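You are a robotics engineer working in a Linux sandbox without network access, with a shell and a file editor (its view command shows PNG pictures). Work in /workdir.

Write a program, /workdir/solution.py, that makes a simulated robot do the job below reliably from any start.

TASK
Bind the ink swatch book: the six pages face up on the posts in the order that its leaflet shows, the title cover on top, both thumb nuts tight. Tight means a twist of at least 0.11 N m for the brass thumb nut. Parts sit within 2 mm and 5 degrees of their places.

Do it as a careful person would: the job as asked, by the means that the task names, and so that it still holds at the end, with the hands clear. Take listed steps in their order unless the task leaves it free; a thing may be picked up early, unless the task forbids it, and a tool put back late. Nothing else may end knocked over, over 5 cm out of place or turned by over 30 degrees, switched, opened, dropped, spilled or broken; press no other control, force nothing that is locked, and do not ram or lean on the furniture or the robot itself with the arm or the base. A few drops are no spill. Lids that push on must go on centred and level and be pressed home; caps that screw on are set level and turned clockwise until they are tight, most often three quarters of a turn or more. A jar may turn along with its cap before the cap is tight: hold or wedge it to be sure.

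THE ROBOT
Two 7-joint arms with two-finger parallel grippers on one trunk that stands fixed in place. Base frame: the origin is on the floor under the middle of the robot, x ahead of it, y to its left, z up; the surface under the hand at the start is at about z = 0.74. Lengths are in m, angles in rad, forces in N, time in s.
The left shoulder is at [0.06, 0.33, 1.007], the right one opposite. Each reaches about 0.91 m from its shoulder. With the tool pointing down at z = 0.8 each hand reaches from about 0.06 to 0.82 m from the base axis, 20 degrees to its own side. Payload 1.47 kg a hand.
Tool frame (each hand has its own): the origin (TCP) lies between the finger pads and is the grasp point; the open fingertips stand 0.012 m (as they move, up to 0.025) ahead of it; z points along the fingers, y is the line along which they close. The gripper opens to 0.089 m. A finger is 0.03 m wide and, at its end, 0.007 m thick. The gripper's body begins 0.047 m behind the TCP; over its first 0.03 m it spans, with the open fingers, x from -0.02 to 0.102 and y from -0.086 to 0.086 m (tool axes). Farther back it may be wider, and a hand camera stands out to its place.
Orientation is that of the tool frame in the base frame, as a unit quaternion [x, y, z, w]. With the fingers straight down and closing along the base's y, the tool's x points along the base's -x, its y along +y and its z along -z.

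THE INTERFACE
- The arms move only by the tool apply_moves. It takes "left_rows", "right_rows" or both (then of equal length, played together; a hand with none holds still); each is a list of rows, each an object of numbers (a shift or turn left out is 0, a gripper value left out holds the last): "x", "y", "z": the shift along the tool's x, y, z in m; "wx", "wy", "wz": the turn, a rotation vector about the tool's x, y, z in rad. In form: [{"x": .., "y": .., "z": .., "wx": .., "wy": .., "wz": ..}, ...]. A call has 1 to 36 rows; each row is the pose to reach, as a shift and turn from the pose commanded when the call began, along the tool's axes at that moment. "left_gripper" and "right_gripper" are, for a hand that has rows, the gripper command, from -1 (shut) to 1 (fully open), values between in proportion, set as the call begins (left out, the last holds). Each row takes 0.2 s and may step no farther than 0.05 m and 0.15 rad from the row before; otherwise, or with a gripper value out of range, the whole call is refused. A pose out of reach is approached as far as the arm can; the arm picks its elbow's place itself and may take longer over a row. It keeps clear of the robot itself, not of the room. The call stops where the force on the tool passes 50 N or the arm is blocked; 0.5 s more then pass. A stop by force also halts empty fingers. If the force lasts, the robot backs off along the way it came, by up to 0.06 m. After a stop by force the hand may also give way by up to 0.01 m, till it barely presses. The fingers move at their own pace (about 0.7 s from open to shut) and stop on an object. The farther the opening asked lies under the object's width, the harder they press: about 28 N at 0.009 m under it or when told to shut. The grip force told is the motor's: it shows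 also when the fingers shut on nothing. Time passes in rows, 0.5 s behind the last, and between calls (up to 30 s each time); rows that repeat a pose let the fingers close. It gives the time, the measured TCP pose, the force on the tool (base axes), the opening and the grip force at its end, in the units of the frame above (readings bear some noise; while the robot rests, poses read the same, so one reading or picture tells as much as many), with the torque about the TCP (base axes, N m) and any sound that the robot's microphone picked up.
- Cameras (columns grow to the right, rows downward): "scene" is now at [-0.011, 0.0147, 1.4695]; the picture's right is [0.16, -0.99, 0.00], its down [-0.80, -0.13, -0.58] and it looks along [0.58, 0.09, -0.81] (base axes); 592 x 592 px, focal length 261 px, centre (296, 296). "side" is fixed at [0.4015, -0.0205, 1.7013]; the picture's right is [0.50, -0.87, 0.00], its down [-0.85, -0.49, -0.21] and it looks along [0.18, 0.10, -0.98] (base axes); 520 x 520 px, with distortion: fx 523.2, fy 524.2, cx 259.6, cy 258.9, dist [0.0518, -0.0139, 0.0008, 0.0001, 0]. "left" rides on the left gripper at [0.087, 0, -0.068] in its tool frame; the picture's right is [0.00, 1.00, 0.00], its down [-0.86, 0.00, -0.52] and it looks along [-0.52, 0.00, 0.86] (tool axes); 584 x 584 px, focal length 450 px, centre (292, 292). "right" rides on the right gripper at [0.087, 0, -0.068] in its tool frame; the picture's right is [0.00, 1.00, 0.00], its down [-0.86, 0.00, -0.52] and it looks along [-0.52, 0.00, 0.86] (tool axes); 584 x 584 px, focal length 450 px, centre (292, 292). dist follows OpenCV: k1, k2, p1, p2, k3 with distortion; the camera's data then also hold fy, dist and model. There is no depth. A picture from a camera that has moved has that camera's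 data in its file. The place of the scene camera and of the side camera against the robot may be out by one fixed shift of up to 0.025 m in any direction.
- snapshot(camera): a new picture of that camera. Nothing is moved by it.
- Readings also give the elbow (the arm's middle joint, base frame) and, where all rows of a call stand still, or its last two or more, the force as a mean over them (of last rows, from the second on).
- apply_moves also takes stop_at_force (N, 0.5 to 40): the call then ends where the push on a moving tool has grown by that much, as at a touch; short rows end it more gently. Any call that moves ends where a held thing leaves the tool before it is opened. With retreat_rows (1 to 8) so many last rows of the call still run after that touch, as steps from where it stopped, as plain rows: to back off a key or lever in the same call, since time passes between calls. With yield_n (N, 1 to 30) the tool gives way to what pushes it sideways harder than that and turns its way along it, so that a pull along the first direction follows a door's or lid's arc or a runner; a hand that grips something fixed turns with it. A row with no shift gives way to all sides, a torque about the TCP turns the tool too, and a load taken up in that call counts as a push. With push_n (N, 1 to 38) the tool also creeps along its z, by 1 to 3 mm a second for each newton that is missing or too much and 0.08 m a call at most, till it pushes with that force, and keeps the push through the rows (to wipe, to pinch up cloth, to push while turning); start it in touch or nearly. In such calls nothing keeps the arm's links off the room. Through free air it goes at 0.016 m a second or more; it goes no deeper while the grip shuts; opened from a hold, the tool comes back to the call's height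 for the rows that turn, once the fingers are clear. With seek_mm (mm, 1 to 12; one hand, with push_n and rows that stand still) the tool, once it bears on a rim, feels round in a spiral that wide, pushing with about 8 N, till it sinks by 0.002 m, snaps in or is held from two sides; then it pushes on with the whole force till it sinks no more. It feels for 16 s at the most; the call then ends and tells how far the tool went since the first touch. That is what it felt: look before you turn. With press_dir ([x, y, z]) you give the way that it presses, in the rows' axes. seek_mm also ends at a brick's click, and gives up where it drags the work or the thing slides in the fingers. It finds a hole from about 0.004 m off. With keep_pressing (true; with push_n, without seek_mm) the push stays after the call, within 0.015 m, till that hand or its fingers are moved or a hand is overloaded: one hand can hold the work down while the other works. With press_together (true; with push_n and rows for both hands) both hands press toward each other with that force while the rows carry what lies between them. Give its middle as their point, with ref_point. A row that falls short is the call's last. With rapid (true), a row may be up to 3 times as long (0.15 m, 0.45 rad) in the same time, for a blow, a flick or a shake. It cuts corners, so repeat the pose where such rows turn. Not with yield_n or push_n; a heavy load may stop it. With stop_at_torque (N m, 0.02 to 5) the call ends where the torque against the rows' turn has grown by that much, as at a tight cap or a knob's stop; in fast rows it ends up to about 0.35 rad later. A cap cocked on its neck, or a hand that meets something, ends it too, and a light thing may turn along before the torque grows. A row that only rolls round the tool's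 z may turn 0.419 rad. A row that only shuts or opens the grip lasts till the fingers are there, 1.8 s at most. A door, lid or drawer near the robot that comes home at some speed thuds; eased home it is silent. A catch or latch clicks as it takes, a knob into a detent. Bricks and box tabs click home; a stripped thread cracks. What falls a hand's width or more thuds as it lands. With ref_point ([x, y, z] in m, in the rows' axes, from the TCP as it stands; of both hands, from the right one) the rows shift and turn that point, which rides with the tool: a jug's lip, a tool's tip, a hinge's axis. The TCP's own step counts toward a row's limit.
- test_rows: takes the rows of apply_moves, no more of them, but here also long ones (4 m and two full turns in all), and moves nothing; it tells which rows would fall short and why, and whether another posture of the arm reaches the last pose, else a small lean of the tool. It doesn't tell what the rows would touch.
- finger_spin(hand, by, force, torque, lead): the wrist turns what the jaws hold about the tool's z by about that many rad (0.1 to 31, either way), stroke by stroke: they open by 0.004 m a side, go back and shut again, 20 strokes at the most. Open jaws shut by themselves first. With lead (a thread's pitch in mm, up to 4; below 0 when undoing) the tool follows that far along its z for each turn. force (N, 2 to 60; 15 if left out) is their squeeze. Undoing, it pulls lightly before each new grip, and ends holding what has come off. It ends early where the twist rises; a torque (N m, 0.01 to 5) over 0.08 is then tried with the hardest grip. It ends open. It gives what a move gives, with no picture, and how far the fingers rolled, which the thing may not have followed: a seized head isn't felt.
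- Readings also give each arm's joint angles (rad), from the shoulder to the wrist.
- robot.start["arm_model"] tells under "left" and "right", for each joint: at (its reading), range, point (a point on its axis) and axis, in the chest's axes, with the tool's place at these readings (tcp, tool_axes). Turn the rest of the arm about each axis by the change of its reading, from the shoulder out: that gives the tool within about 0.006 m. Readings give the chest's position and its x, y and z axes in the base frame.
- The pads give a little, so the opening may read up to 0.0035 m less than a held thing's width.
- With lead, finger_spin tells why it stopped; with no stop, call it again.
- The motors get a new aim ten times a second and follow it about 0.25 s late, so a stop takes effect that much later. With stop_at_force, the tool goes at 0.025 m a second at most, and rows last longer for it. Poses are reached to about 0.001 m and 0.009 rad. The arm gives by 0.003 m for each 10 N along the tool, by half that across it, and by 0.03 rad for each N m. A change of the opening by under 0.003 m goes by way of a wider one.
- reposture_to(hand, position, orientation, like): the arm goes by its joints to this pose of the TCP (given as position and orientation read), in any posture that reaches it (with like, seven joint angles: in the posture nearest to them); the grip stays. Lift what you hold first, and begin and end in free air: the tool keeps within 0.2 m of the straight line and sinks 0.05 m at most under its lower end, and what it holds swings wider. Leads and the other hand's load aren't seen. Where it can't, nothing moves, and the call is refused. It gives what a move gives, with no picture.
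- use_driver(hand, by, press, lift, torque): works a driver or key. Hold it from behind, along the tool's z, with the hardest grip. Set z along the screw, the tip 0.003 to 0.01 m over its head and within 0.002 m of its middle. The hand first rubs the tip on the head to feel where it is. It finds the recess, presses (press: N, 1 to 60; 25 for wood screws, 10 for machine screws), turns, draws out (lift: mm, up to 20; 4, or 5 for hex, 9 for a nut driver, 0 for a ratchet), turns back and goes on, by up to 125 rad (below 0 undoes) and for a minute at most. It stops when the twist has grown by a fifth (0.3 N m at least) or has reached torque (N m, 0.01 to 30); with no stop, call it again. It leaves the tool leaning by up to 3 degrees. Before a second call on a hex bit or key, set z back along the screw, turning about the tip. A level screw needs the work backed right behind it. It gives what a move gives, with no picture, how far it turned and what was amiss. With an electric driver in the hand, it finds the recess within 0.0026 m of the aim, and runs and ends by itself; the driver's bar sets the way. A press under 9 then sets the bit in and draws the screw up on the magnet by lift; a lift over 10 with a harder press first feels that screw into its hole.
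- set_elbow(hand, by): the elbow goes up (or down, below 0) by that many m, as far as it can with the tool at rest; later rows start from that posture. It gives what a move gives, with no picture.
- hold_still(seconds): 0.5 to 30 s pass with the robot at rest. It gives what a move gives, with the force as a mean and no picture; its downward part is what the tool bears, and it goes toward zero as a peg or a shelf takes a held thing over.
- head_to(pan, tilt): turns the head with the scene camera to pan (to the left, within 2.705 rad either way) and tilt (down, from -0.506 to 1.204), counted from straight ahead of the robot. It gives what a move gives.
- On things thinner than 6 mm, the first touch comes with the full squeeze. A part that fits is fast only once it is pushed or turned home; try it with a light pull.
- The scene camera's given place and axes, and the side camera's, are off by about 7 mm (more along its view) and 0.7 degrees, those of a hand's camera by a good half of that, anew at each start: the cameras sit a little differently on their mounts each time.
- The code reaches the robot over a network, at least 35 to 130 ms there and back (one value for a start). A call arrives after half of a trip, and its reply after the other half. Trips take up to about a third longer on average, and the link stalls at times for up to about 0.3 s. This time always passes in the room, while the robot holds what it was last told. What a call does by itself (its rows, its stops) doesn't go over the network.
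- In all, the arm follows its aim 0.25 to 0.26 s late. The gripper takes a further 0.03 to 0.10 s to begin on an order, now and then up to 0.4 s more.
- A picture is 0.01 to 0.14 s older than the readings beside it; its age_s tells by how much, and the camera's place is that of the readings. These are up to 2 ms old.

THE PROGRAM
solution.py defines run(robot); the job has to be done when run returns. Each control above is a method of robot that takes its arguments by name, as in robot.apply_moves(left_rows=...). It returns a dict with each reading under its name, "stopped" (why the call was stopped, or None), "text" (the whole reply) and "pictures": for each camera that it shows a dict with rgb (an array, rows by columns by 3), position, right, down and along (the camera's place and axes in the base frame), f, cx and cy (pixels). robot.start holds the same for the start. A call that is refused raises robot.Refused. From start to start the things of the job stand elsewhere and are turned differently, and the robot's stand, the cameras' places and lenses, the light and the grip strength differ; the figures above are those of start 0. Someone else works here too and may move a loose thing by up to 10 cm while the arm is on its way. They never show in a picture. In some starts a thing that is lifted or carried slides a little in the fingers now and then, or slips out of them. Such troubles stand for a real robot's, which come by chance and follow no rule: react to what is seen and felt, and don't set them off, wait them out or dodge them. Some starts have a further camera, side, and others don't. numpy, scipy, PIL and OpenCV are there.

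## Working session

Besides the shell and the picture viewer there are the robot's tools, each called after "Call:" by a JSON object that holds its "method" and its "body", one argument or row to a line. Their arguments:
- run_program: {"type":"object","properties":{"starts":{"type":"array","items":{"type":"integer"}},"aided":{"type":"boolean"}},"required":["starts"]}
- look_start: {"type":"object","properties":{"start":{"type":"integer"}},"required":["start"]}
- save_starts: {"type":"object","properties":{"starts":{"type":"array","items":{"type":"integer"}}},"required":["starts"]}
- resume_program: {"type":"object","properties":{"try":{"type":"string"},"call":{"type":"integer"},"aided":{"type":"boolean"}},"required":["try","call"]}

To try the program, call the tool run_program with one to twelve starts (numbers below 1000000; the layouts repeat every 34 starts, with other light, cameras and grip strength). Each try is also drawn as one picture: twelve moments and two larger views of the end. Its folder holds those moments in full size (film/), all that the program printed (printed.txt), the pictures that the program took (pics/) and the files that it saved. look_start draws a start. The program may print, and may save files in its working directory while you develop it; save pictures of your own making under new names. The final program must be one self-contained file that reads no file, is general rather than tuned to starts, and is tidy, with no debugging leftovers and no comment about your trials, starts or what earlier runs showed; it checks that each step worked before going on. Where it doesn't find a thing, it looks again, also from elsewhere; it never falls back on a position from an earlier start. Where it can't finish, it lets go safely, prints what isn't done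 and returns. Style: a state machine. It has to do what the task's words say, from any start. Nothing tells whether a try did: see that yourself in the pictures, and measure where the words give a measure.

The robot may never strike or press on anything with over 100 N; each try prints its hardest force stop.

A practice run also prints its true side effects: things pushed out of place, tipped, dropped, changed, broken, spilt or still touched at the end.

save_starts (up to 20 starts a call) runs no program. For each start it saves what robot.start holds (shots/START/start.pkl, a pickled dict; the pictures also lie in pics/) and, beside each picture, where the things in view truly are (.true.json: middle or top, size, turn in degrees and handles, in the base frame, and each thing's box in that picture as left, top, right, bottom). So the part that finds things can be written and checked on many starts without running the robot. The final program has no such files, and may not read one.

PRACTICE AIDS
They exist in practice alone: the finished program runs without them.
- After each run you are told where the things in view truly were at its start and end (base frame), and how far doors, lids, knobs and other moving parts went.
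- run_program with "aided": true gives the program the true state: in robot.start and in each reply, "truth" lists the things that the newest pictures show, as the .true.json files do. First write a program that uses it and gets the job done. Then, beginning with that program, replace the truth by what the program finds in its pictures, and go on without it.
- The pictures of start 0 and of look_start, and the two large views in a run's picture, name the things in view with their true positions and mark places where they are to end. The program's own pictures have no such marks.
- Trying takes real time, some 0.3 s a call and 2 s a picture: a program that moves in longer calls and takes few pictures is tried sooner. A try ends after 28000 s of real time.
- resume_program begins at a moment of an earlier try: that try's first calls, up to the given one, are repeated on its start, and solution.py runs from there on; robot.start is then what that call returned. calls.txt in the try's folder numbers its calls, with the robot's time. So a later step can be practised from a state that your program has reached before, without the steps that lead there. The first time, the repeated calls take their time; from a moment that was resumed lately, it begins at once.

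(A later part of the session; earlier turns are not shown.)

```bash
cd /workdir; cat src/d_sheet.py
```

```text
# ---------------------------------------------------------------- the sheets, the posts and the leaflet
ON_A_LEVEL = (0.02, 0.02, 0.02, 0.0005, 0.0005, 0.3)
SHIFTED = (0.003, 0.003, 0.0001, 0.0001, 0.0001, 0.03)
HARDLY_MOVED = (0.0003, 0.0003, 0.0001, 0.0001, 0.0001, 0.01)
ANYHOW = (0.02, 0.02, 0.02, 0.2, 0.2, 0.3)
PATTERN_STEP = 0.0015
CLEARLY_SEEN = 0.74                        # the share of a part's edges that must be found to be sure of it


def hue_and_saturation(rgb):
    hsv = cv2.cvtColor(np.asarray(rgb, np.float32).reshape(-1, 1, 3), cv2.COLOR_RGB2HSV).reshape(np.shape(rgb))
    return hsv[..., 0], hsv[..., 1]


def nearest_ink(rgb):
    """For colours under white light: indexes into INKS, and whether a colour is near enough to its ink."""
    hue, saturation = hue_and_saturation(rgb)
    off = np.abs((hue[..., None] - np.array(INK_HUES) + 180) % 360 - 180)
    grey = saturation < 0.33
    return np.where(grey, len(INK_HUES), off.argmin(axis=-1)), grey | (off.min(axis=-1) < 24)


class Sheet(Part):
    """A page or the title cover. Its origin is the middle of its printed face, its holes lie toward +y."""

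    def __init__(self, name, pose, slack=ANYHOW):
        super().__init__(pose, slack)
        self.name = name
        self.size = sheet_size(name)
        one, other = (ring_edges(hole, HOLE_RADIUS, 14, DARKER, HOLE) for hole in HOLES)
        self.face = one + other
        for box in [LABEL] if name == TITLE else SWATCHES:
            self.face += box_edges(*box[:4], BRIGHTER, PRINT)
        x, y = self.size[0] / 2, self.size[1] / 2
        self.outline = box_edges(-x, -y, x, y, DIFFERENT, OUTLINE, corner=0.005)

    def edges(self, eye):
        return self.face + self.outline.silhouette(eye, self.size[2])

    def colour(self, view, x0, y0, x1, y1):
        points = self.pose.place(grid(np.linspace(x0, x1, 9)[2:-2], np.linspace(y0, y1, 9)[2:-2], [0]))
        points = points[view.shows(points)]
        return np.median(sample(view.rgb, view.pixels(points)), axis=0) if len(points) else None

    def read_name(self, view):
        """What this sheet is by its colour, with the palest swatch as the measure of white; None if that is unclear."""
        if self.name == TITLE:
            return TITLE
        ground, pale = self.colour(view, -0.04, 0.002, 0.04, 0.026), self.colour(view, *SWATCHES[-1][:4])
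        if ground is None or pale is None:
            return None
        tint = SWATCHES[-1][4]
        index, near = nearest_ink(ground / np.maximum((pale - (1 - tint) * ground) / tint, 1))
        return INKS[index] if near else None


def refit_sheet(name, guess, views, in_view=0.55):
    """The sheet as the pictures show it near a guessed pose, with at least that share of it in view, or None."""
    best = None
    steps = np.diag([0.005, 0.005, 0.005, 0.25, 0.2, 0.1])
    starts = [np.zeros(6)] + [sign * step for step in steps for sign in (1, -1)]
    for tried, start in enumerate(starts):
        sheet = Sheet(name, guess)
        sheet.pose = (best.pose if best and best.support > 0.7 else guess) @ Pose(start[:3], turn(start[3:]))
        span = 0.004 * views[0].focal[0] / np.linalg.norm(guess.p - views[0].camera.p)
        fit([sheet], views, (max(span, 4), max(0.6 * span, 3), max(0.35 * span, 2), 2, 2))
        if best is None or sheet.support > best.support:
            best = sheet
        if best.support > 0.88 or (best.support < 0.25 and tried == 2):
            break
    return best if best.support > 0.6 and best.seen > in_view else None


def find_sheets(view, planes, extent, names=(*INKS, TITLE)):
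    """The sheets that a picture shows at about the height and the slant of any of these planes, by name."""
    pixels_per_m = view.focal[0] / np.linalg.norm(planes[0].p - view.camera.p)
    image = blur(np.log(view.rgb.min(axis=2) + 20), 0.0006 * pixels_per_m)
    kinds = []
    if any(name in INKS for name in names):
        kinds.append((INKS[0], 8, paint((0.0, -0.024, 0.047, 0.011), PATTERN_STEP, SWATCHES)))
    if TITLE in names:
        kinds.append((TITLE, 4, paint((-0.046, -0.026, 0.046, 0.012), PATTERN_STEP, [(*LABEL, 1.0)])))
    sheets = {}
    for plane, (kind, most, (pattern, middle)) in itertools.product(planes, kinds):
        for pose in match_pattern(view, image, plane, extent, pattern, PATTERN_STEP, 0.6, most):
            guess = Pose(view.on_level(view.pixels(pose.place(-middle)), plane.p[2]), pose.R)
            sheet = refit_sheet(kind, guess, [view])
            name = sheet and sheet.support > CLEARLY_SEEN and sheet.read_name(view)
            if name in names and (name not in sheets or sheet.support > sheets[name].support):
                sheet.name, sheets[name] = name, sheet
    return sheets


class PostCover(Part):
    """The back cover in its nest, with a stack of some height on it. Its frame is like a sheet's."""

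    def __init__(self, pose, slack, stack=0.0, bare=(True, True)):
        super().__init__(pose, slack)
        self.stack, self.holes = stack, HOLES[list(bare)]
        x, y = COVER_SIZE[0] / 2, COVER_SIZE[1] / 2
        self.outline = box_edges(-x, -y, x, y, DIFFERENT, OUTLINE, corner=NEST_ARM - NEST_WALL + 0.002)

    def edges(self, eye):
        edges = self.outline.silhouette(eye, COVER_SIZE[2])
        if self.stack:
            edges = edges[edges.facing(eye)]
        for hole in self.holes:
            foot = hole + UP * self.stack
            tip = ring_edges(hole + UP * POST_HEIGHT, POST_TIP_RADIUS, 12, DIFFERENT, METAL)
            edges += wall_edges(foot + UP * 0.001, POST_HEIGHT - self.stack - 0.003, POST_RADIUS, eye, DIFFERENT, METAL)
            edges += tip[~tip.facing(eye)]
            if not self.stack:
                base = ring_edges(foot, POST_RADIUS, 12, DARKER, METAL)
                edges += base[base.facing(eye)]
        return edges


def refit_cover(guess, views, slack, stack, bare=(True, True)):
    """The best fit of the back cover and its posts near a guessed pose."""
    best = None
    for shift in [np.zeros(3), *0.003 * ring(6), *0.006 * ring(12)]:
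        cover = PostCover(guess, slack, stack, bare)
        cover.pose = guess.shifted(shift)
        fit([cover], views, (5, 3, 2, 2))
        if best is None or cover.support > best.support + 0.03:
            best = cover
        if best.support > 0.88:
            break
    return best


def cover_level(sheets):
    """How high the back cover's face is, judged by sheets of which most lie on risers."""
    return np.median([sheet.pose.p[2] - sheet.size[2] for sheet in sheets.values()]) - RISER_SIZE[2] + COVER_SIZE[2]


def find_cover(view, plane, extent):
    """The back cover with its posts as a picture shows it, or None."""
    x, y = COVER_SIZE[0] / 2, COVER_SIZE[1] / 2
    boxes = [(-x, -y, x, y, 1.0)]
    for sx, sy in itertools.product((-1, 1), repeat=2):
        xs, ys = (sorted(s * (v + NEST_WALL - np.array([0, NEST_ARM]))) for s, v in ((sx, x), (sy, y)))
        boxes.append((xs[0], ys[0], xs[1], ys[1], 1.0))
    pattern, middle = paint((-0.068, -0.05, 0.068, 0.05), 0.002, boxes)
    covers = [PostCover(pose @ Pose(-middle), (0.02, 0.02, 0.001, 0.001, 0.001, 0.3))
              for pose in match_pattern(view, view.warmth, plane, extent, pattern, 0.002, 0.7, 4)]
    for cover in covers:
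        fit([cover], [view], (5, 3, 2, 2))
    clear = [cover for cover in covers if cover.support > 0.78 and cover.seen > 0.9]
    return max(clear, key=lambda cover: cover.support, default=None)


def read_leaflet(view, plane):
    """The inks in the order of the leaflet's steps, or None. Each step shows its new page as a patch of full colour."""
    size, step = (760, 280), 0.001
    flat, clear = view.flatten(view.rgb, plane, size, step), view.flatten(view.clear, plane, size, step) > 0
    brightness = flat.min(axis=2)
    if clear.mean() < 0.3:
        return None
    flat /= np.median(flat[clear & (brightness > np.percentile(brightness[clear], 85))], axis=0)
    index, near = nearest_ink(flat)
    full = clear & near & np.where(index == len(INK_HUES), flat.max(axis=2) < 0.42, flat.min(axis=2) < 0.42)
    patches = []
    for k in range(len(INKS)):
        mask = cv2.morphologyEx((full & (index == k)).astype(np.uint8), cv2.MORPH_CLOSE, np.ones((3, 3), np.uint8))
        share = blur(cv2.erode(mask, np.ones((7, 7), np.uint8)).astype(np.float32), 9)
        patches.append((share.max(), *np.unravel_index(share.argmax(), share.shape)))
    strength, up, right = np.array(patches).T
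    if strength.min() < max(0.2, 0.55 * np.median(strength)):
        return None
    downward_order = np.argsort(-up)
    row = np.empty(len(INKS))
    row[downward_order] = np.r_[0, np.cumsum(-np.diff(up[downward_order]) * step > 0.035)]
    return [INKS[k] for k in np.lexsort((right, row))]


def leaflet_foot(views, board):
    """How far from the board's middle, toward its far side, the leaflet's paper first shows on the table."""
    near, step, size = BOARD_SIZE[1] / 2 + 0.008, 0.002, (330, 100)
    strip = board @ Pose([0, near + size[1] * step / 2, -BOARD_SIZE[2]])
    firsts = []
    for view in views:
        clear, warmth = view.flatten(view.clear, strip, size, step) > 0, view.flatten(view.warmth, strip, size, step)
        if clear[:3].sum() > 150:
            paper = (clear & (warmth < np.median(warmth[:3][clear[:3]]) - 0.2)).astype(np.uint8)
            ends = cv2.erode(paper, np.ones((3, 15), np.uint8)).any(axis=1) | ~clear.any(axis=1)
            firsts.append(np.argmax(np.r_[ends, True]))
    return near + (min(firsts, default=6) - 2) * step
```

View /workdir/runs/024_start371/v003.png

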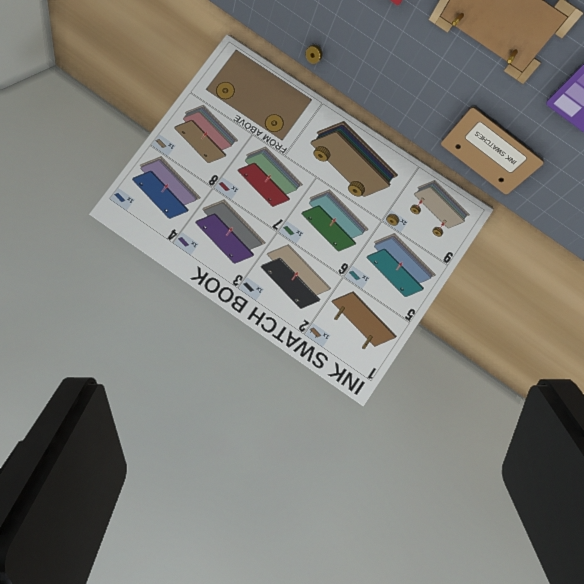

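```bash
cd /workdir; cat src/h_binder.py
```

```text
# ---------------------------------------------------------------- the job
State = enum.Enum("State", """
    STAND_BY SURVEY READ_LEAFLET CALIBRATE_HAND CHOOSE
    FIND_SHEET PICK_SHEET PUSH_SHEET THREAD_SHEET BACK_OFF LAY_SHEET_DOWN CHECK_SHEET PRESS_SHEET FIND_POSTS
    FIND_NUT PICK_NUT LAY_NUT_DOWN SET_NUT SPIN_NUT TIGHTEN
    INSPECT RECOVER GIVE_UP CLEAR""")
MOST_TRIES = 20                            # of one state for one part
HOVER = 0.035
TOUCH = 3.5                                # N, the push at which a careful move ends
PUSH = 8.0                                 # N, the most with which a sheet is pushed along
THREADING_ASIDE = np.vstack([np.zeros((2, 3)), 0.0012 * ring(4)])       # where to aim, try by try
SQUEEZE = 0.012                            # how much less than a thing's width the fingers are told to close to


class Binder(Worker):
    """The state machine. Each state is the method of its name, and returns the state that follows."""

    def __init__(self, robot):
        super().__init__(robot)
        self.order = None                  # the names of the sheets, from the bottom up
        self.calibrated = []
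        self.seated = [False, False]       # for each post, whether its nut has been run down
        self.tight = [False, False]
        self.job = None                    # the name of the sheet, or the index of the post, that is being worked on
        self.nut = None                    # the loose nut that is meant for that post
        self.grip = None                   # the pose of the held thing in the tool frame
        self.width = None
        self.rest_pitch = None             # the tool's pitch at which the held nut is to be laid down
        self.posts_seen_by = None
        self.failed = []                   # tool poses of grasps that did not hold
        self.pushed = []                   # pushes that the sheet has had where it lies
        self.tries = collections.Counter()         # of each state for each job
        self.lately = collections.Counter()        # of each state since the part was chosen or last picked up
        self.trouble = None

    def run(self):
        state = State.STAND_BY
        while state:
            state = self.step(state)

    def step(self, state):
        self.tries[state, self.job] += 1
        self.lately[state] += 1
        if self.tries[state, self.job] > MOST_TRIES * (3 if state in (State.CHOOSE, State.RECOVER) else 1):
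            self.trouble = f"{state.name} was tried too often" + (f" (last: {self.trouble})" if self.trouble else "")
            state = State.GIVE_UP
        try:
            return getattr(self, state.name.lower())()
        except Exception as trouble:       # a Trouble, a refused call or a failed fit: the hand is made safe alike
            self.trouble = trouble
            return {State.GIVE_UP: State.CLEAR, State.CLEAR: None}.get(state, State.RECOVER)

    def start_afresh(self):
        self.failed, self.pushed = [], []
        self.lately.clear()

    # ------------------------------------------------------------ getting to know the table
    def stand_by(self):
        for hand, spot in zip(self.rig.hands, OVERVIEW_SPOTS):
            if not hand.reposture(overview_pose(*spot)):
                raise Trouble("an arm does not get over the table")
        return State.SURVEY

    def survey(self):
        scene, views, covers = self.scene, [], []
        for view in self.overviews():
            views.append(view)
            sheets = self.sheets_in(view)
            scene.sheets.update(sheets)
            if sheets:
                covers += filter(None, [find_cover(view, level(view.on_level(view.centre, cover_level(sheets))), 0.75)])
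            if len(views) > 1 and covers and len(scene.sheets) > len(INKS):
                break
        if not covers or len(scene.sheets) < 3:
            raise Trouble("the kit is not to be seen")
        scene.set_board(max(covers, key=lambda cover: cover.support))
        scene.leaflet_foot = leaflet_foot(views, scene.board)
        for hand in self.hands:
            hand.parking.p[1] = scene.board.p[1] + hand.side * (BOARD_SIZE[0] / 2 + 0.05)
        for view in views:
            self.note_nuts(view)
        return State.CHOOSE

    def read_leaflet(self):
        plane = self.scene.leaflet(LEAFLET_LEAN) @ Pose([0, 0.18, 0])
        for yaw, hand in itertools.product((30, 50, 15), self.hands):
            R = downward(hand.side * yaw * DEG, 15 * DEG, hand.side * 30 * DEG)
            pose = aim(plane.place([0, 0.045, 0]), 0.58, R)
            if self.scene.effort(hand, pose) < math.inf:
                self.use(hand)
                self.go(pose, MAX_OPENING)
                inks = read_leaflet(hand.look(), plane)
                if inks:
                    self.order = inks + [TITLE]
                    return State.CHOOSE
        raise Trouble("the leaflet can't be read")

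    def calibrate_hand(self):
        scene = self.scene
        self.use(next(hand for hand in self.hands if hand not in self.calibrated))
        sheets = self.calibrate()
        guess = sheets and level([*scene.cover.pose.p[:2], cover_level(sheets)], scene.cover.pose.yaw)
        cover = guess and self.measure_cover(guess, ON_A_LEVEL)
        if not cover:
            raise Trouble("the camera can't be calibrated")
        shift = scene.cover.pose.p - cover.pose.p if self.calibrated else np.zeros(3)
        if not self.calibrated:
            scene.set_board(cover)
        self.hand.shift_frame(shift)
        for name, sheet in sheets.items():
            scene.sheets[name] = Sheet(name, sheet.pose.shifted(shift))
        self.calibrated.append(self.hand)
        for sheet in scene.sheets.values():
            scene.put_riser_under(sheet)
        return State.CHOOSE

    def choose(self):
        scene = self.scene
        self.start_afresh()
        if self.order is None:
            return State.READ_LEAFLET
        if len(self.calibrated) < len(self.hands):
            return State.CALIBRATE_HAND
        if len(scene.bound) < len(self.order):
            self.job = self.order[len(scene.bound)]
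            return State.PICK_SHEET if self.job in scene.sheets else State.FIND_SHEET
        if not all(self.seated):
            self.job = self.seated.index(False)
            return State.SPIN_NUT if scene.on_post[self.job] else State.FIND_NUT
        if not all(self.tight):
            self.job = self.tight.index(False)
            return State.TIGHTEN
        return State.INSPECT

    # ------------------------------------------------------------ the sheets
    def find_sheet(self):
        scene = self.scene
        last = scene.sheets.pop(self.job, None)
        near = (last or scene.cover).pose.p
        views = itertools.chain(self.looks_at(near, 0.27, [(180, -25)]),
                                self.looks_at(near, 0.22, [(90, -25), (270, -25)]), self.overviews(near))
        for view in views:
            scene.sheets.update(self.sheets_in(view, self.job))
            sheet = scene.sheets.get(self.job)
            if sheet:
                if last is None or gap(sheet.pose, last.pose) > 0.015:
                    self.failed, self.pushed = [], []
                return State.CHECK_SHEET if scene.threaded(sheet) else State.PICK_SHEET
        raise Trouble(f"the {self.job} sheet is not to be seen")

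    def pick_sheet(self):
        scene, name = self.scene, self.job
        daring = self.lately[State.PUSH_SHEET] > 2
        grasp = plan_sheet_grasp(scene, scene.sheets[name], self.hands, self.failed, daring)
        if grasp is None or len(self.failed) > 1:
            self.trouble = f"the {name} sheet can't be grasped where it lies"
            return State.PUSH_SHEET if self.lately[State.FIND_SHEET] else State.FIND_SHEET
        self.use(grasp.hand)
        hand = self.hand
        self.go(grasp.pose.raised(HOVER), grasp.opening)
        view = hand.look()
        sheet = refit_sheet(name, scene.sheets[name].pose, [view], 0.55 if self.lately[State.FIND_SHEET] == 0 else 0.3)
        if sheet is None or sheet.read_name(view) not in (name, None):
            self.failed.append(grasp.pose)
            return State.FIND_SHEET
        scene.sheets[name] = sheet
        if not self.tries[State.FIND_SHEET, name]:
            scene.put_riser_under(sheet)
        first, grasp = grasp, plan_sheet_grasp(scene, sheet, [hand], self.failed, daring, grasp.pose)
        if grasp is None or gap(grasp.pose, first.pose) > 0.02:
            return State.PICK_SHEET
        if not self.close_on(grasp):
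            return State.FIND_SHEET
        self.grip = hand.pose.inverse() @ scene.sheets.pop(name).pose
        self.failed.append(grasp.pose)
        hand.travel(hand.pose.raised(0.03))
        self.see_held_sheet()
        self.start_afresh()
        return State.THREAD_SHEET

    def push_sheet(self):
        """Push a sheet that has fallen badly to where it can be grasped."""
        self.failed = []
        least = min(0.012 * (self.lately[State.PUSH_SHEET] - 3), 0.04)
        push = plan_push(self.scene, self.scene.sheets[self.job], self.hands, self.pushed, least)
        if push is None:
            return State.FIND_SHEET
        self.pushed.append(push)
        self.use(push.hand)
        hand = self.hand
        self.go(push.pose.raised(HOVER), 0.0)
        hand.lower(push.pose.raised(-0.003 * push.touch), TOUCH, 0.008)
        if hand.pose.p[2] < push.pose.p[2] + 0.002:
            start = hand.pose.raised(-0.0008 * push.touch)
            hand.move(start, start.shifted(push.shift), step=0.004, stop_at_force=PUSH)
            hand.move(hand.pose.shifted(0.4 * (start.p - hand.pose.p)), step=0.004, stop_at_force=PUSH)
        hand.travel(hand.pose.raised(HOVER))
        return State.FIND_SHEET

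    def close_on(self, grasp):
        """Go down to a grasp and close the fingers. Returns whether they hold a thing of the right width."""
        hand = self.hand
        opening = grasp.opening if abs(grasp.opening - hand.opening) > 0.003 else None
        hand.travel(grasp.pose.raised(HOVER / 2), opening=opening)
        hand.lower(grasp.pose.raised(-0.006 * grasp.touch), TOUCH, 0.008)
        if hand.pose.p[2] < grasp.pose.p[2] + 0.004:
            hand.set_opening(grasp.width - SQUEEZE)
            if hand.holds(grasp.width):
                self.width = grasp.width
                return True
            hand.set_opening(grasp.opening)
        self.failed.append(grasp.pose)
        hand.travel(hand.pose.raised(HOVER))
        return False

    def see_held_sheet(self):
        """Take a picture and bring the grip up to date. Returns the sheet's pose."""
        view = self.hand.look()
        guesses = [view.tool @ self.grip @ level([x, 0, 0], yaw)
                   for x in (0, -0.01, 0.01) for yaw in (0, -0.2, 0.2, -0.35, 0.35)]
        fits = (refit_sheet(self.job, guess, [view], 0.3) for guess in guesses)
        sheet = next(filter(None, fits), None) if self.hand.holds(self.width) else None
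        if sheet is None:
            raise Trouble(f"the {self.job} sheet is not seen in the hand")
        self.grip = view.tool.inverse() @ sheet.pose
        return sheet.pose

    def sheet_load(self):
        x, y, z = sheet_size(self.job)
        return self.grip.place(grid(np.linspace(-x / 2, x / 2, 5), [-y / 2, y / 2], [-z]))

    def thread_sheet(self):
        scene, hand, name = self.scene, self.hand, self.job
        holes = HOLES - UP * sheet_size(name)[2]
        posts = np.array([scene.post(0), scene.post(1)])
        aside = THREADING_ASIDE[self.lately[State.BACK_OFF] % len(THREADING_ASIDE)]
        for over in (TRAVEL_GAP, 0.003, 0.003, 0.003, 0.003):
            seat = threading_pose(scene, hand, name, self.grip, self.width)[1]
            if seat is None:
                return State.LAY_SHEET_DOWN
            above = seat.raised(scene.post_top + over - (seat @ self.grip).place(holes)[:, 2].min())
            self.go(above.shifted(aside), load=self.sheet_load())
            miss = self.see_held_sheet().place(holes) - posts - aside
            if over < TRAVEL_GAP and np.linalg.norm(miss[:, :2], axis=1).max() < 0.0008:
                break
        seat = threading_pose(scene, hand, name, self.grip, self.width)[1] or seat
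        stopped = hand.lower(seat.shifted(aside), TOUCH, 0.02)
        if not hand.holds(self.width):
            raise Trouble(stopped)
        if stopped and (hand.pose @ self.grip).place(holes)[:, 2].max() > scene.post_top - 0.003:
            return State.BACK_OFF
        self.let_go()
        return State.CHECK_SHEET

    def back_off(self):
        """Lift a sheet whose holes have missed the posts."""
        self.hand.travel(self.hand.pose.raised(TRAVEL_GAP))
        self.see_held_sheet()
        return State.THREAD_SHEET if self.lately[State.BACK_OFF] < len(THREADING_ASIDE) else State.LAY_SHEET_DOWN

    def let_go(self):
        """Open the fingers, note where the held thing now is, and rise."""
        hand = self.hand
        self.note_held_thing()
        hand.set_opening(self.width + SQUEEZE)
        hand.travel(hand.pose.raised(HOVER))

    def note_held_thing(self):
        """Hand the held thing back to the scene, at the place under the hand."""
        pose, self.grip = self.hand.pose @ self.grip, None
        if self.job in self.order:
            fall = self.scene.heights(pose.p) - sheet_size(self.job)[2]
            self.scene.sheets[self.job] = Sheet(self.job, pose.raised(-fall))
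        else:
            self.nut = Nut(pose.raised(NUT_FOOT - self.scene.heights(pose.p)))
            self.scene.nuts.append(self.nut)

    def lay_sheet_down(self):
        pose = sheet_rest_pose(self.scene, self.hand, self.job, self.grip, self.width)
        if pose is None:
            pose = self.hand.pose.raised(-self.scene.heights(self.hand.pose.place(self.sheet_load())).min())
        self.go(pose.raised(0.015), load=self.sheet_load())
        self.hand.lower(pose, TOUCH)
        self.let_go()
        return State.FIND_POSTS if self.lately[State.BACK_OFF] > 1 else State.FIND_SHEET

    def check_sheet(self):
        """Make sure that the right sheet lies flat on the stack, with the posts through its holes."""
        scene, name = self.scene, self.job
        seat, presses = scene.seat(name), self.lately[State.PRESS_SHEET]
        here = [self.hand.look()] if np.linalg.norm(self.hand.pose.p - seat.p) < 0.09 else []
        views = itertools.chain(here, self.looks_at(seat.p, 0.17, [(90, -10), (270, -10)]))
        fits = ((refit_sheet(name, guess, [view]), view) for view in views for guess in (seat, scene.sheets[name].pose))
        clear = ((sheet, view) for sheet, view in fits
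                 if sheet and sheet.support > CLEARLY_SEEN and sheet.read_name(view) in (name, None))
        sheet, view = next(clear, (None, None))
        if sheet is None or not scene.threaded(sheet):
            return State.FIND_SHEET
        scene.sheets[name] = sheet
        high = (sheet.pose.place(HOLES) - seat.place(HOLES))[:, 2].max()
        if high > (0.005 if presses else 0.0022) or sheet.pose.tilt > 2.5 * DEG:
            return State.PRESS_SHEET if presses < 2 + self.lately[State.PUSH_SHEET] else State.PICK_SHEET
        posts = refit_cover(scene.cover.pose, [view], SHIFTED, scene.stack + sheet.size[2])
        doubt = posts.support < 0.65 or gap(posts.pose, scene.cover.pose) > 0.003 or self.lately[State.BACK_OFF] > 1
        if doubt and not self.lately[State.FIND_POSTS]:
            return State.FIND_POSTS
        scene.bound.append(scene.sheets.pop(name).name)
        return State.CHOOSE

    def find_posts(self):
        """Measure anew where the posts stand, since the board may have been shifted."""
        scene = self.scene
        threaded = scene.threaded(scene.sheets[self.job])
        cover = self.measure_cover(scene.cover.pose, SHIFTED, scene.stack + threaded * sheet_size(self.job)[2])
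        if cover is None:
            raise Trouble("the posts are not to be seen")
        scene.cover = cover
        return State.CHECK_SHEET if threaded else State.FIND_SHEET

    def press_sheet(self):
        """Push a sheet that hangs on the posts down with the shut fingers, between the posts."""
        scene = self.scene
        spot = scene.seat(self.job).place(HOLES.mean(axis=0) * 0.8)
        options = [(0.6 * rank + abs(pitch) / 20, hand, downward(scene.cover.pose.yaw + yaw * DEG, pitch * DEG))
                   for (rank, hand), yaw, pitch in itertools.product(enumerate(self.hands), (90, 270), (0, -10, -20))]

        def assess(hand, R):
            pose = Pose(spot - R[:, 2] * tip_reach(0), R)
            return scene.effort(hand, pose), (hand, pose)
        hand, pose = cheapest(options, assess)
        self.use(hand)
        self.go(pose.raised(POST_HEIGHT + 0.005), 0.0)
        hand.lower(pose.raised(-0.002), 6)
        hand.travel(pose.raised(POST_HEIGHT + 0.07))
        return State.CHECK_SHEET

    # ------------------------------------------------------------ the nuts
    def find_nut(self):
        scene = self.scene
        searches = itertools.chain(self.looks_at(self.nut.pose.p, 0.3, [(180, -25)]) if self.nut else [],
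                                   self.overviews(self.nut and self.nut.pose.p))
        while True:
            tip = scene.post(self.job)
            for guess in sorted(scene.nuts, key=lambda nut: (nut is not self.nut, np.linalg.norm(nut.pose.p - tip))):
                nut = self.measure_loose_nut(guess.pose.p)
                scene.nuts.remove(guess)
                post = nut and scene.post_under(nut)
                if post is not None:
                    scene.on_post[post], self.nut = scene.on_post[post] or nut, None
                    return State.CHOOSE
                if nut:
                    same = scene.nuts_near(nut.pose.p, 1.3 * NUT_RADIUS)
                    scene.nuts = [nut] + [other for other in scene.nuts if other not in same]
                    self.nut = nut
                    return State.PICK_NUT
                if guess is self.nut:
                    break
            view = next(searches, None)
            if view is None:
                raise Trouble("no loose nut is to be seen")
            self.note_nuts(view)

    def pick_nut(self):
        scene, nut = self.scene, self.nut
        grasp = (plan_nut_grasp(scene, nut, self.hands, self.job, self.failed)
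                 or plan_nut_rescue(scene, nut, self.hands, self.failed))
        if grasp is None:
            self.trouble = "a nut can't be grasped where it lies"
            self.nut = next((other for other in scene.nuts if other is not nut), nut)
            return State.FIND_NUT
        self.use(grasp.hand)
        hand = self.hand
        if self.tries[State.PICK_NUT, self.job] == 1 or self.posts_seen_by is not hand:
            scene.cover = self.measure_cover(scene.cover.pose, HARDLY_MOVED, scene.stack) or scene.cover
            self.posts_seen_by = hand
        self.go(grasp.pose.raised(HOVER), grasp.opening)
        view = hand.look()
        seen = best_nut([nut.pose], [view], (0.005, 0.005, 0.00003, 0.002, 0.002, 0.002))
        if seen.support < 0.5 / (1 + len(self.failed)):
            self.failed.append(grasp.pose)
            return State.FIND_NUT
        if not self.close_on(grasp._replace(pose=grasp.pose.shifted(seen.pose.p - nut.pose.p))):
            self.note_nuts(view, 1.3 * NUT_RADIUS)
            return State.FIND_NUT
        view = hand.look()
        held = best_nut([seen.pose], [view], (0.002, 0.002, 0.00003, 0.002, 0.002, 0.002))
        self.grip = view.tool.inverse() @ (held if held.support > 0.5 else seen).pose
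        self.rest_pitch = grasp.then
        scene.nuts.remove(nut)
        hand.travel(hand.pose.raised(0.03))
        if not hand.holds(self.width):
            raise Trouble("the nut has slipped out of the fingers")
        self.lately.clear()
        return State.SET_NUT if grasp.then is None else State.LAY_NUT_DOWN

    def see_held_nut(self):
        """Take a picture and bring the grip up to date. Returns the nut's pose."""
        view = self.hand.look()
        last = view.tool @ self.grip
        nut = best_nut([last], [view], (0.0002, 0.0002, 0.0002, 0.002, 0.002, 0.002))
        if nut.support < 0.55 or np.linalg.norm(nut.pose.p - last.p) > 0.0008:
            starts = [last.shifted(view.tool.R[:, 0] * x - UP * z)
                      for x in (-0.003, 0, 0.003) for z in (0, 0.002, 0.004)]
            nut = best_nut(starts, [view], (0.0002, 0.0002, 0.002, 0.02, 0.02, 0.02), last)
            self.grip = view.tool.inverse() @ nut.pose
        if nut.support < 0.4 or not self.hand.holds(self.width):
            self.grip = view.tool.inverse() @ last
            raise Trouble("the nut is not seen in the hand")
        return view.tool @ self.grip

    def nut_load(self):
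        return self.grip.p + 1.1 * NUT_RADIUS * np.vstack([np.eye(3), -np.eye(3)])

    def lay_nut_down(self):
        upright = np.clip(upright_pitch(self.grip.R[:, 2]), -60 * DEG, 20 * DEG)
        pitch = upright if self.rest_pitch is None else self.rest_pitch
        pose = nut_rest_pose(self.scene, self.hand, self.grip, pitch)[1]
        if pose is None:
            pose = self.hand.pose.raised(-self.scene.heights(self.hand.pose.place(self.nut_load())).min())
        self.go(pose.raised(0.015), load=self.nut_load())
        self.hand.lower(pose.raised(-0.003), TOUCH, 0.012)
        self.let_go()
        return State.FIND_NUT

    def set_nut(self):
        scene, hand, index = self.scene, self.hand, self.job
        tip = scene.post(index)
        pose = nut_on_post_pose(scene, hand, index, self.grip, -0.2 * NUT_SLIDE)[1]
        if pose is None:
            return State.LAY_NUT_DOWN
        for over in (TRAVEL_GAP, 0.003, 0.003, 0.003, 0.003):
            R = swing(pose.R @ self.grip.R[:, 2], UP) @ pose.R
            pose = Pose(tip + UP * NUT_FOOT - R @ self.grip.p, R)
            self.go(pose.raised(over), load=self.nut_load())
            miss = self.see_held_nut().place(-UP * NUT_FOOT) - tip
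            if over < TRAVEL_GAP and np.linalg.norm(miss[:2]) < 0.0007:
                break

        def sunk():
            return tip[2] + NUT_FOOT - (hand.pose @ self.grip).p[2]
        hand.lower(pose.raised(-NUT_SLIDE - 0.002), TOUCH, 0.02)
        if sunk() < 0.6 * NUT_SLIDE:
            hand.play([hand.pose] * 3, push_n=8, seek_mm=3, press_dir=(-hand.pose.R[2]).tolist())
        self.see_held_nut()
        if sunk() < 0.6 * NUT_SLIDE:
            hand.travel(hand.pose.raised(TRAVEL_GAP))
            return State.SET_NUT
        self.let_go()
        scene.nuts.remove(self.nut)
        scene.on_post[index] = Nut(Pose(tip + UP * (NUT_FOOT - NUT_SLIDE)))
        return State.SPIN_NUT

    def reach_round_nut(self):
        """Put the open fingers round the nut on the post. Returns the tool's axes, or None if no nut is there."""
        scene, index = self.scene, self.job
        plan = plan_turning(scene, self.hands, scene.on_post[index].pose.p)
        if plan is None:
            raise Trouble("a post is out of reach")
        hand, R = plan
        self.use(hand)
        self.go(round_nut(scene.on_post[index].pose.p, R).raised(0.02), NUT_OPENING)
        self.nut, scene.on_post[index] = scene.on_post[index], self.nut_on_post(index, [hand.look()])
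        if scene.on_post[index] is None:
            self.seated[index] = False
            scene.nuts.append(self.nut)
            return None
        self.nut = None
        if hand.lower(round_nut(scene.on_post[index].pose.p, R), 4):
            raise Trouble("the fingers don't get round a nut")
        return R

    def turn_by_strokes(self, R, strokes):
        """Turn the nut with the whole arm, pressing lightly. Returns why the turning was stopped, or None."""
        hand, middle = self.hand, self.scene.on_post[self.job].pose.p

        def arc(start, end):
            angles = np.linspace(start, end, math.ceil(abs(end - start) / 0.13) + 1)
            return [round_nut(middle, R, angle) for angle in angles[1:]]
        for stroke in range(strokes):
            if hand.play(arc(-STROKE / 2 if stroke else 0, STROKE / 2)):
                raise Trouble("the fingers don't get round a nut")
            hand.set_opening(2 * NUT_RADIUS - SQUEEZE)
            if not hand.holds(2 * NUT_RADIUS):
                raise Trouble("the fingers don't hold the nut")
            stopped = hand.play(arc(STROKE / 2, -STROKE / 2), stop_at_torque=NUT_TORQUE,
                                push_n=3, press_dir=(-hand.pose.R[2]).tolist())
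            hand.set_opening(NUT_OPENING)
            if stopped:
                return stopped
            middle = middle - UP * STROKE / (2 * math.pi) * THREAD_PITCH_MM / 1000
        return None

    def spin_nut(self):
        """Run the nut down: with the wrist alone if the hand can stand upright over it."""
        R, hand = self.reach_round_nut(), self.hand
        if R is None:
            return State.FIND_NUT
        if slope(-R[:, 2]) < DEG:
            stopped = hand.act("finger_spin", hand=hand.name, by=31.0, force=15,
                               torque=NUT_TORQUE, lead=THREAD_PITCH_MM)["stopped"]
        else:
            stopped = self.turn_by_strokes(R, 6)
        self.seated[self.job] = "torque" in (stopped or "")
        hand.travel(hand.pose.raised(0.02))
        return State.CHOOSE

    def tighten(self):
        """With both nuts run down, turn this one till the twist at the wrist says that it is tight."""
        R, hand = self.reach_round_nut(), self.hand
        if R is None:
            return State.FIND_NUT
        self.tight[self.job] = "torque" in (self.turn_by_strokes(R, 6) or "")
        hand.travel(hand.pose.raised(0.02))
        return State.CHOOSE

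    # ------------------------------------------------------------ the end
    def inspect(self):
        """Make sure that both nuts sit right down on the title cover."""
        scene = self.scene
        top = scene.cover.pose.raised(scene.stack).p
        views = list(self.looks_at(top, 0.19, [(90, 0), (180, 0), (270, 0)]))
        for index in (0, 1):
            nut = self.nut_on_post(index, views)
            if nut is None or nut.pose.p[2] > top[2] + NUT_FOOT + 0.002:
                self.seated[index] = self.tight[index] = False
        return State.CLEAR if all(self.tight) else State.CHOOSE

    def recover(self):
        """Get the hand free, and go on from what it still holds."""
        hand = self.hand
        if self.grip is not None and not hand.holds(self.width):
            self.note_held_thing()
        if self.grip is None and hand.read("grip_force") > 5:
            hand.set_opening(hand.opening + SQUEEZE)
        height = max(0.0, hand.parking.p[2] - hand.pose.p[2])
        if isinstance(self.trouble, Stuck):
            hand.move(hand.pose.raised(height))
            hand.reposture(hand.parking)
        elif not ("blocked" in str(self.trouble) and hand.reposture(hand.pose.raised(min(height, JOINT_SAG)))):
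            hand.move(hand.pose.raised(min(height, 0.03)))
        if self.scene.cover is None:
            return State.STAND_BY
        if self.grip is not None and self.job in self.order:
            return State.THREAD_SHEET if self.lately[State.RECOVER] < 3 else State.LAY_SHEET_DOWN
        if self.grip is not None:
            return State.SET_NUT if self.lately[State.RECOVER] < 3 and self.rest_pitch is None else State.LAY_NUT_DOWN
        if self.order and self.job in self.order[len(self.scene.bound):]:
            return State.FIND_SHEET
        return State.CHOOSE

    def give_up(self):
        sheets = [name for name in self.order or (*INKS, TITLE) if name not in self.scene.bound]
        print(f"Not done ({self.trouble}). Sheets not bound: {', '.join(sheets) or 'none'}.",
              f"Nuts not tight: {self.tight.count(False)}.")
        if self.grip is not None and self.job in self.order:
            self.lay_sheet_down()
        elif self.grip is not None:
            self.lay_nut_down()
        return State.CLEAR

    def clear(self):
        if self.hand.read("grip_force") > 5:
            self.hand.set_opening(self.hand.opening + SQUEEZE)
        for hand in self.hands:
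            self.park(hand)


def run(robot):
    Binder(robot).run()
```

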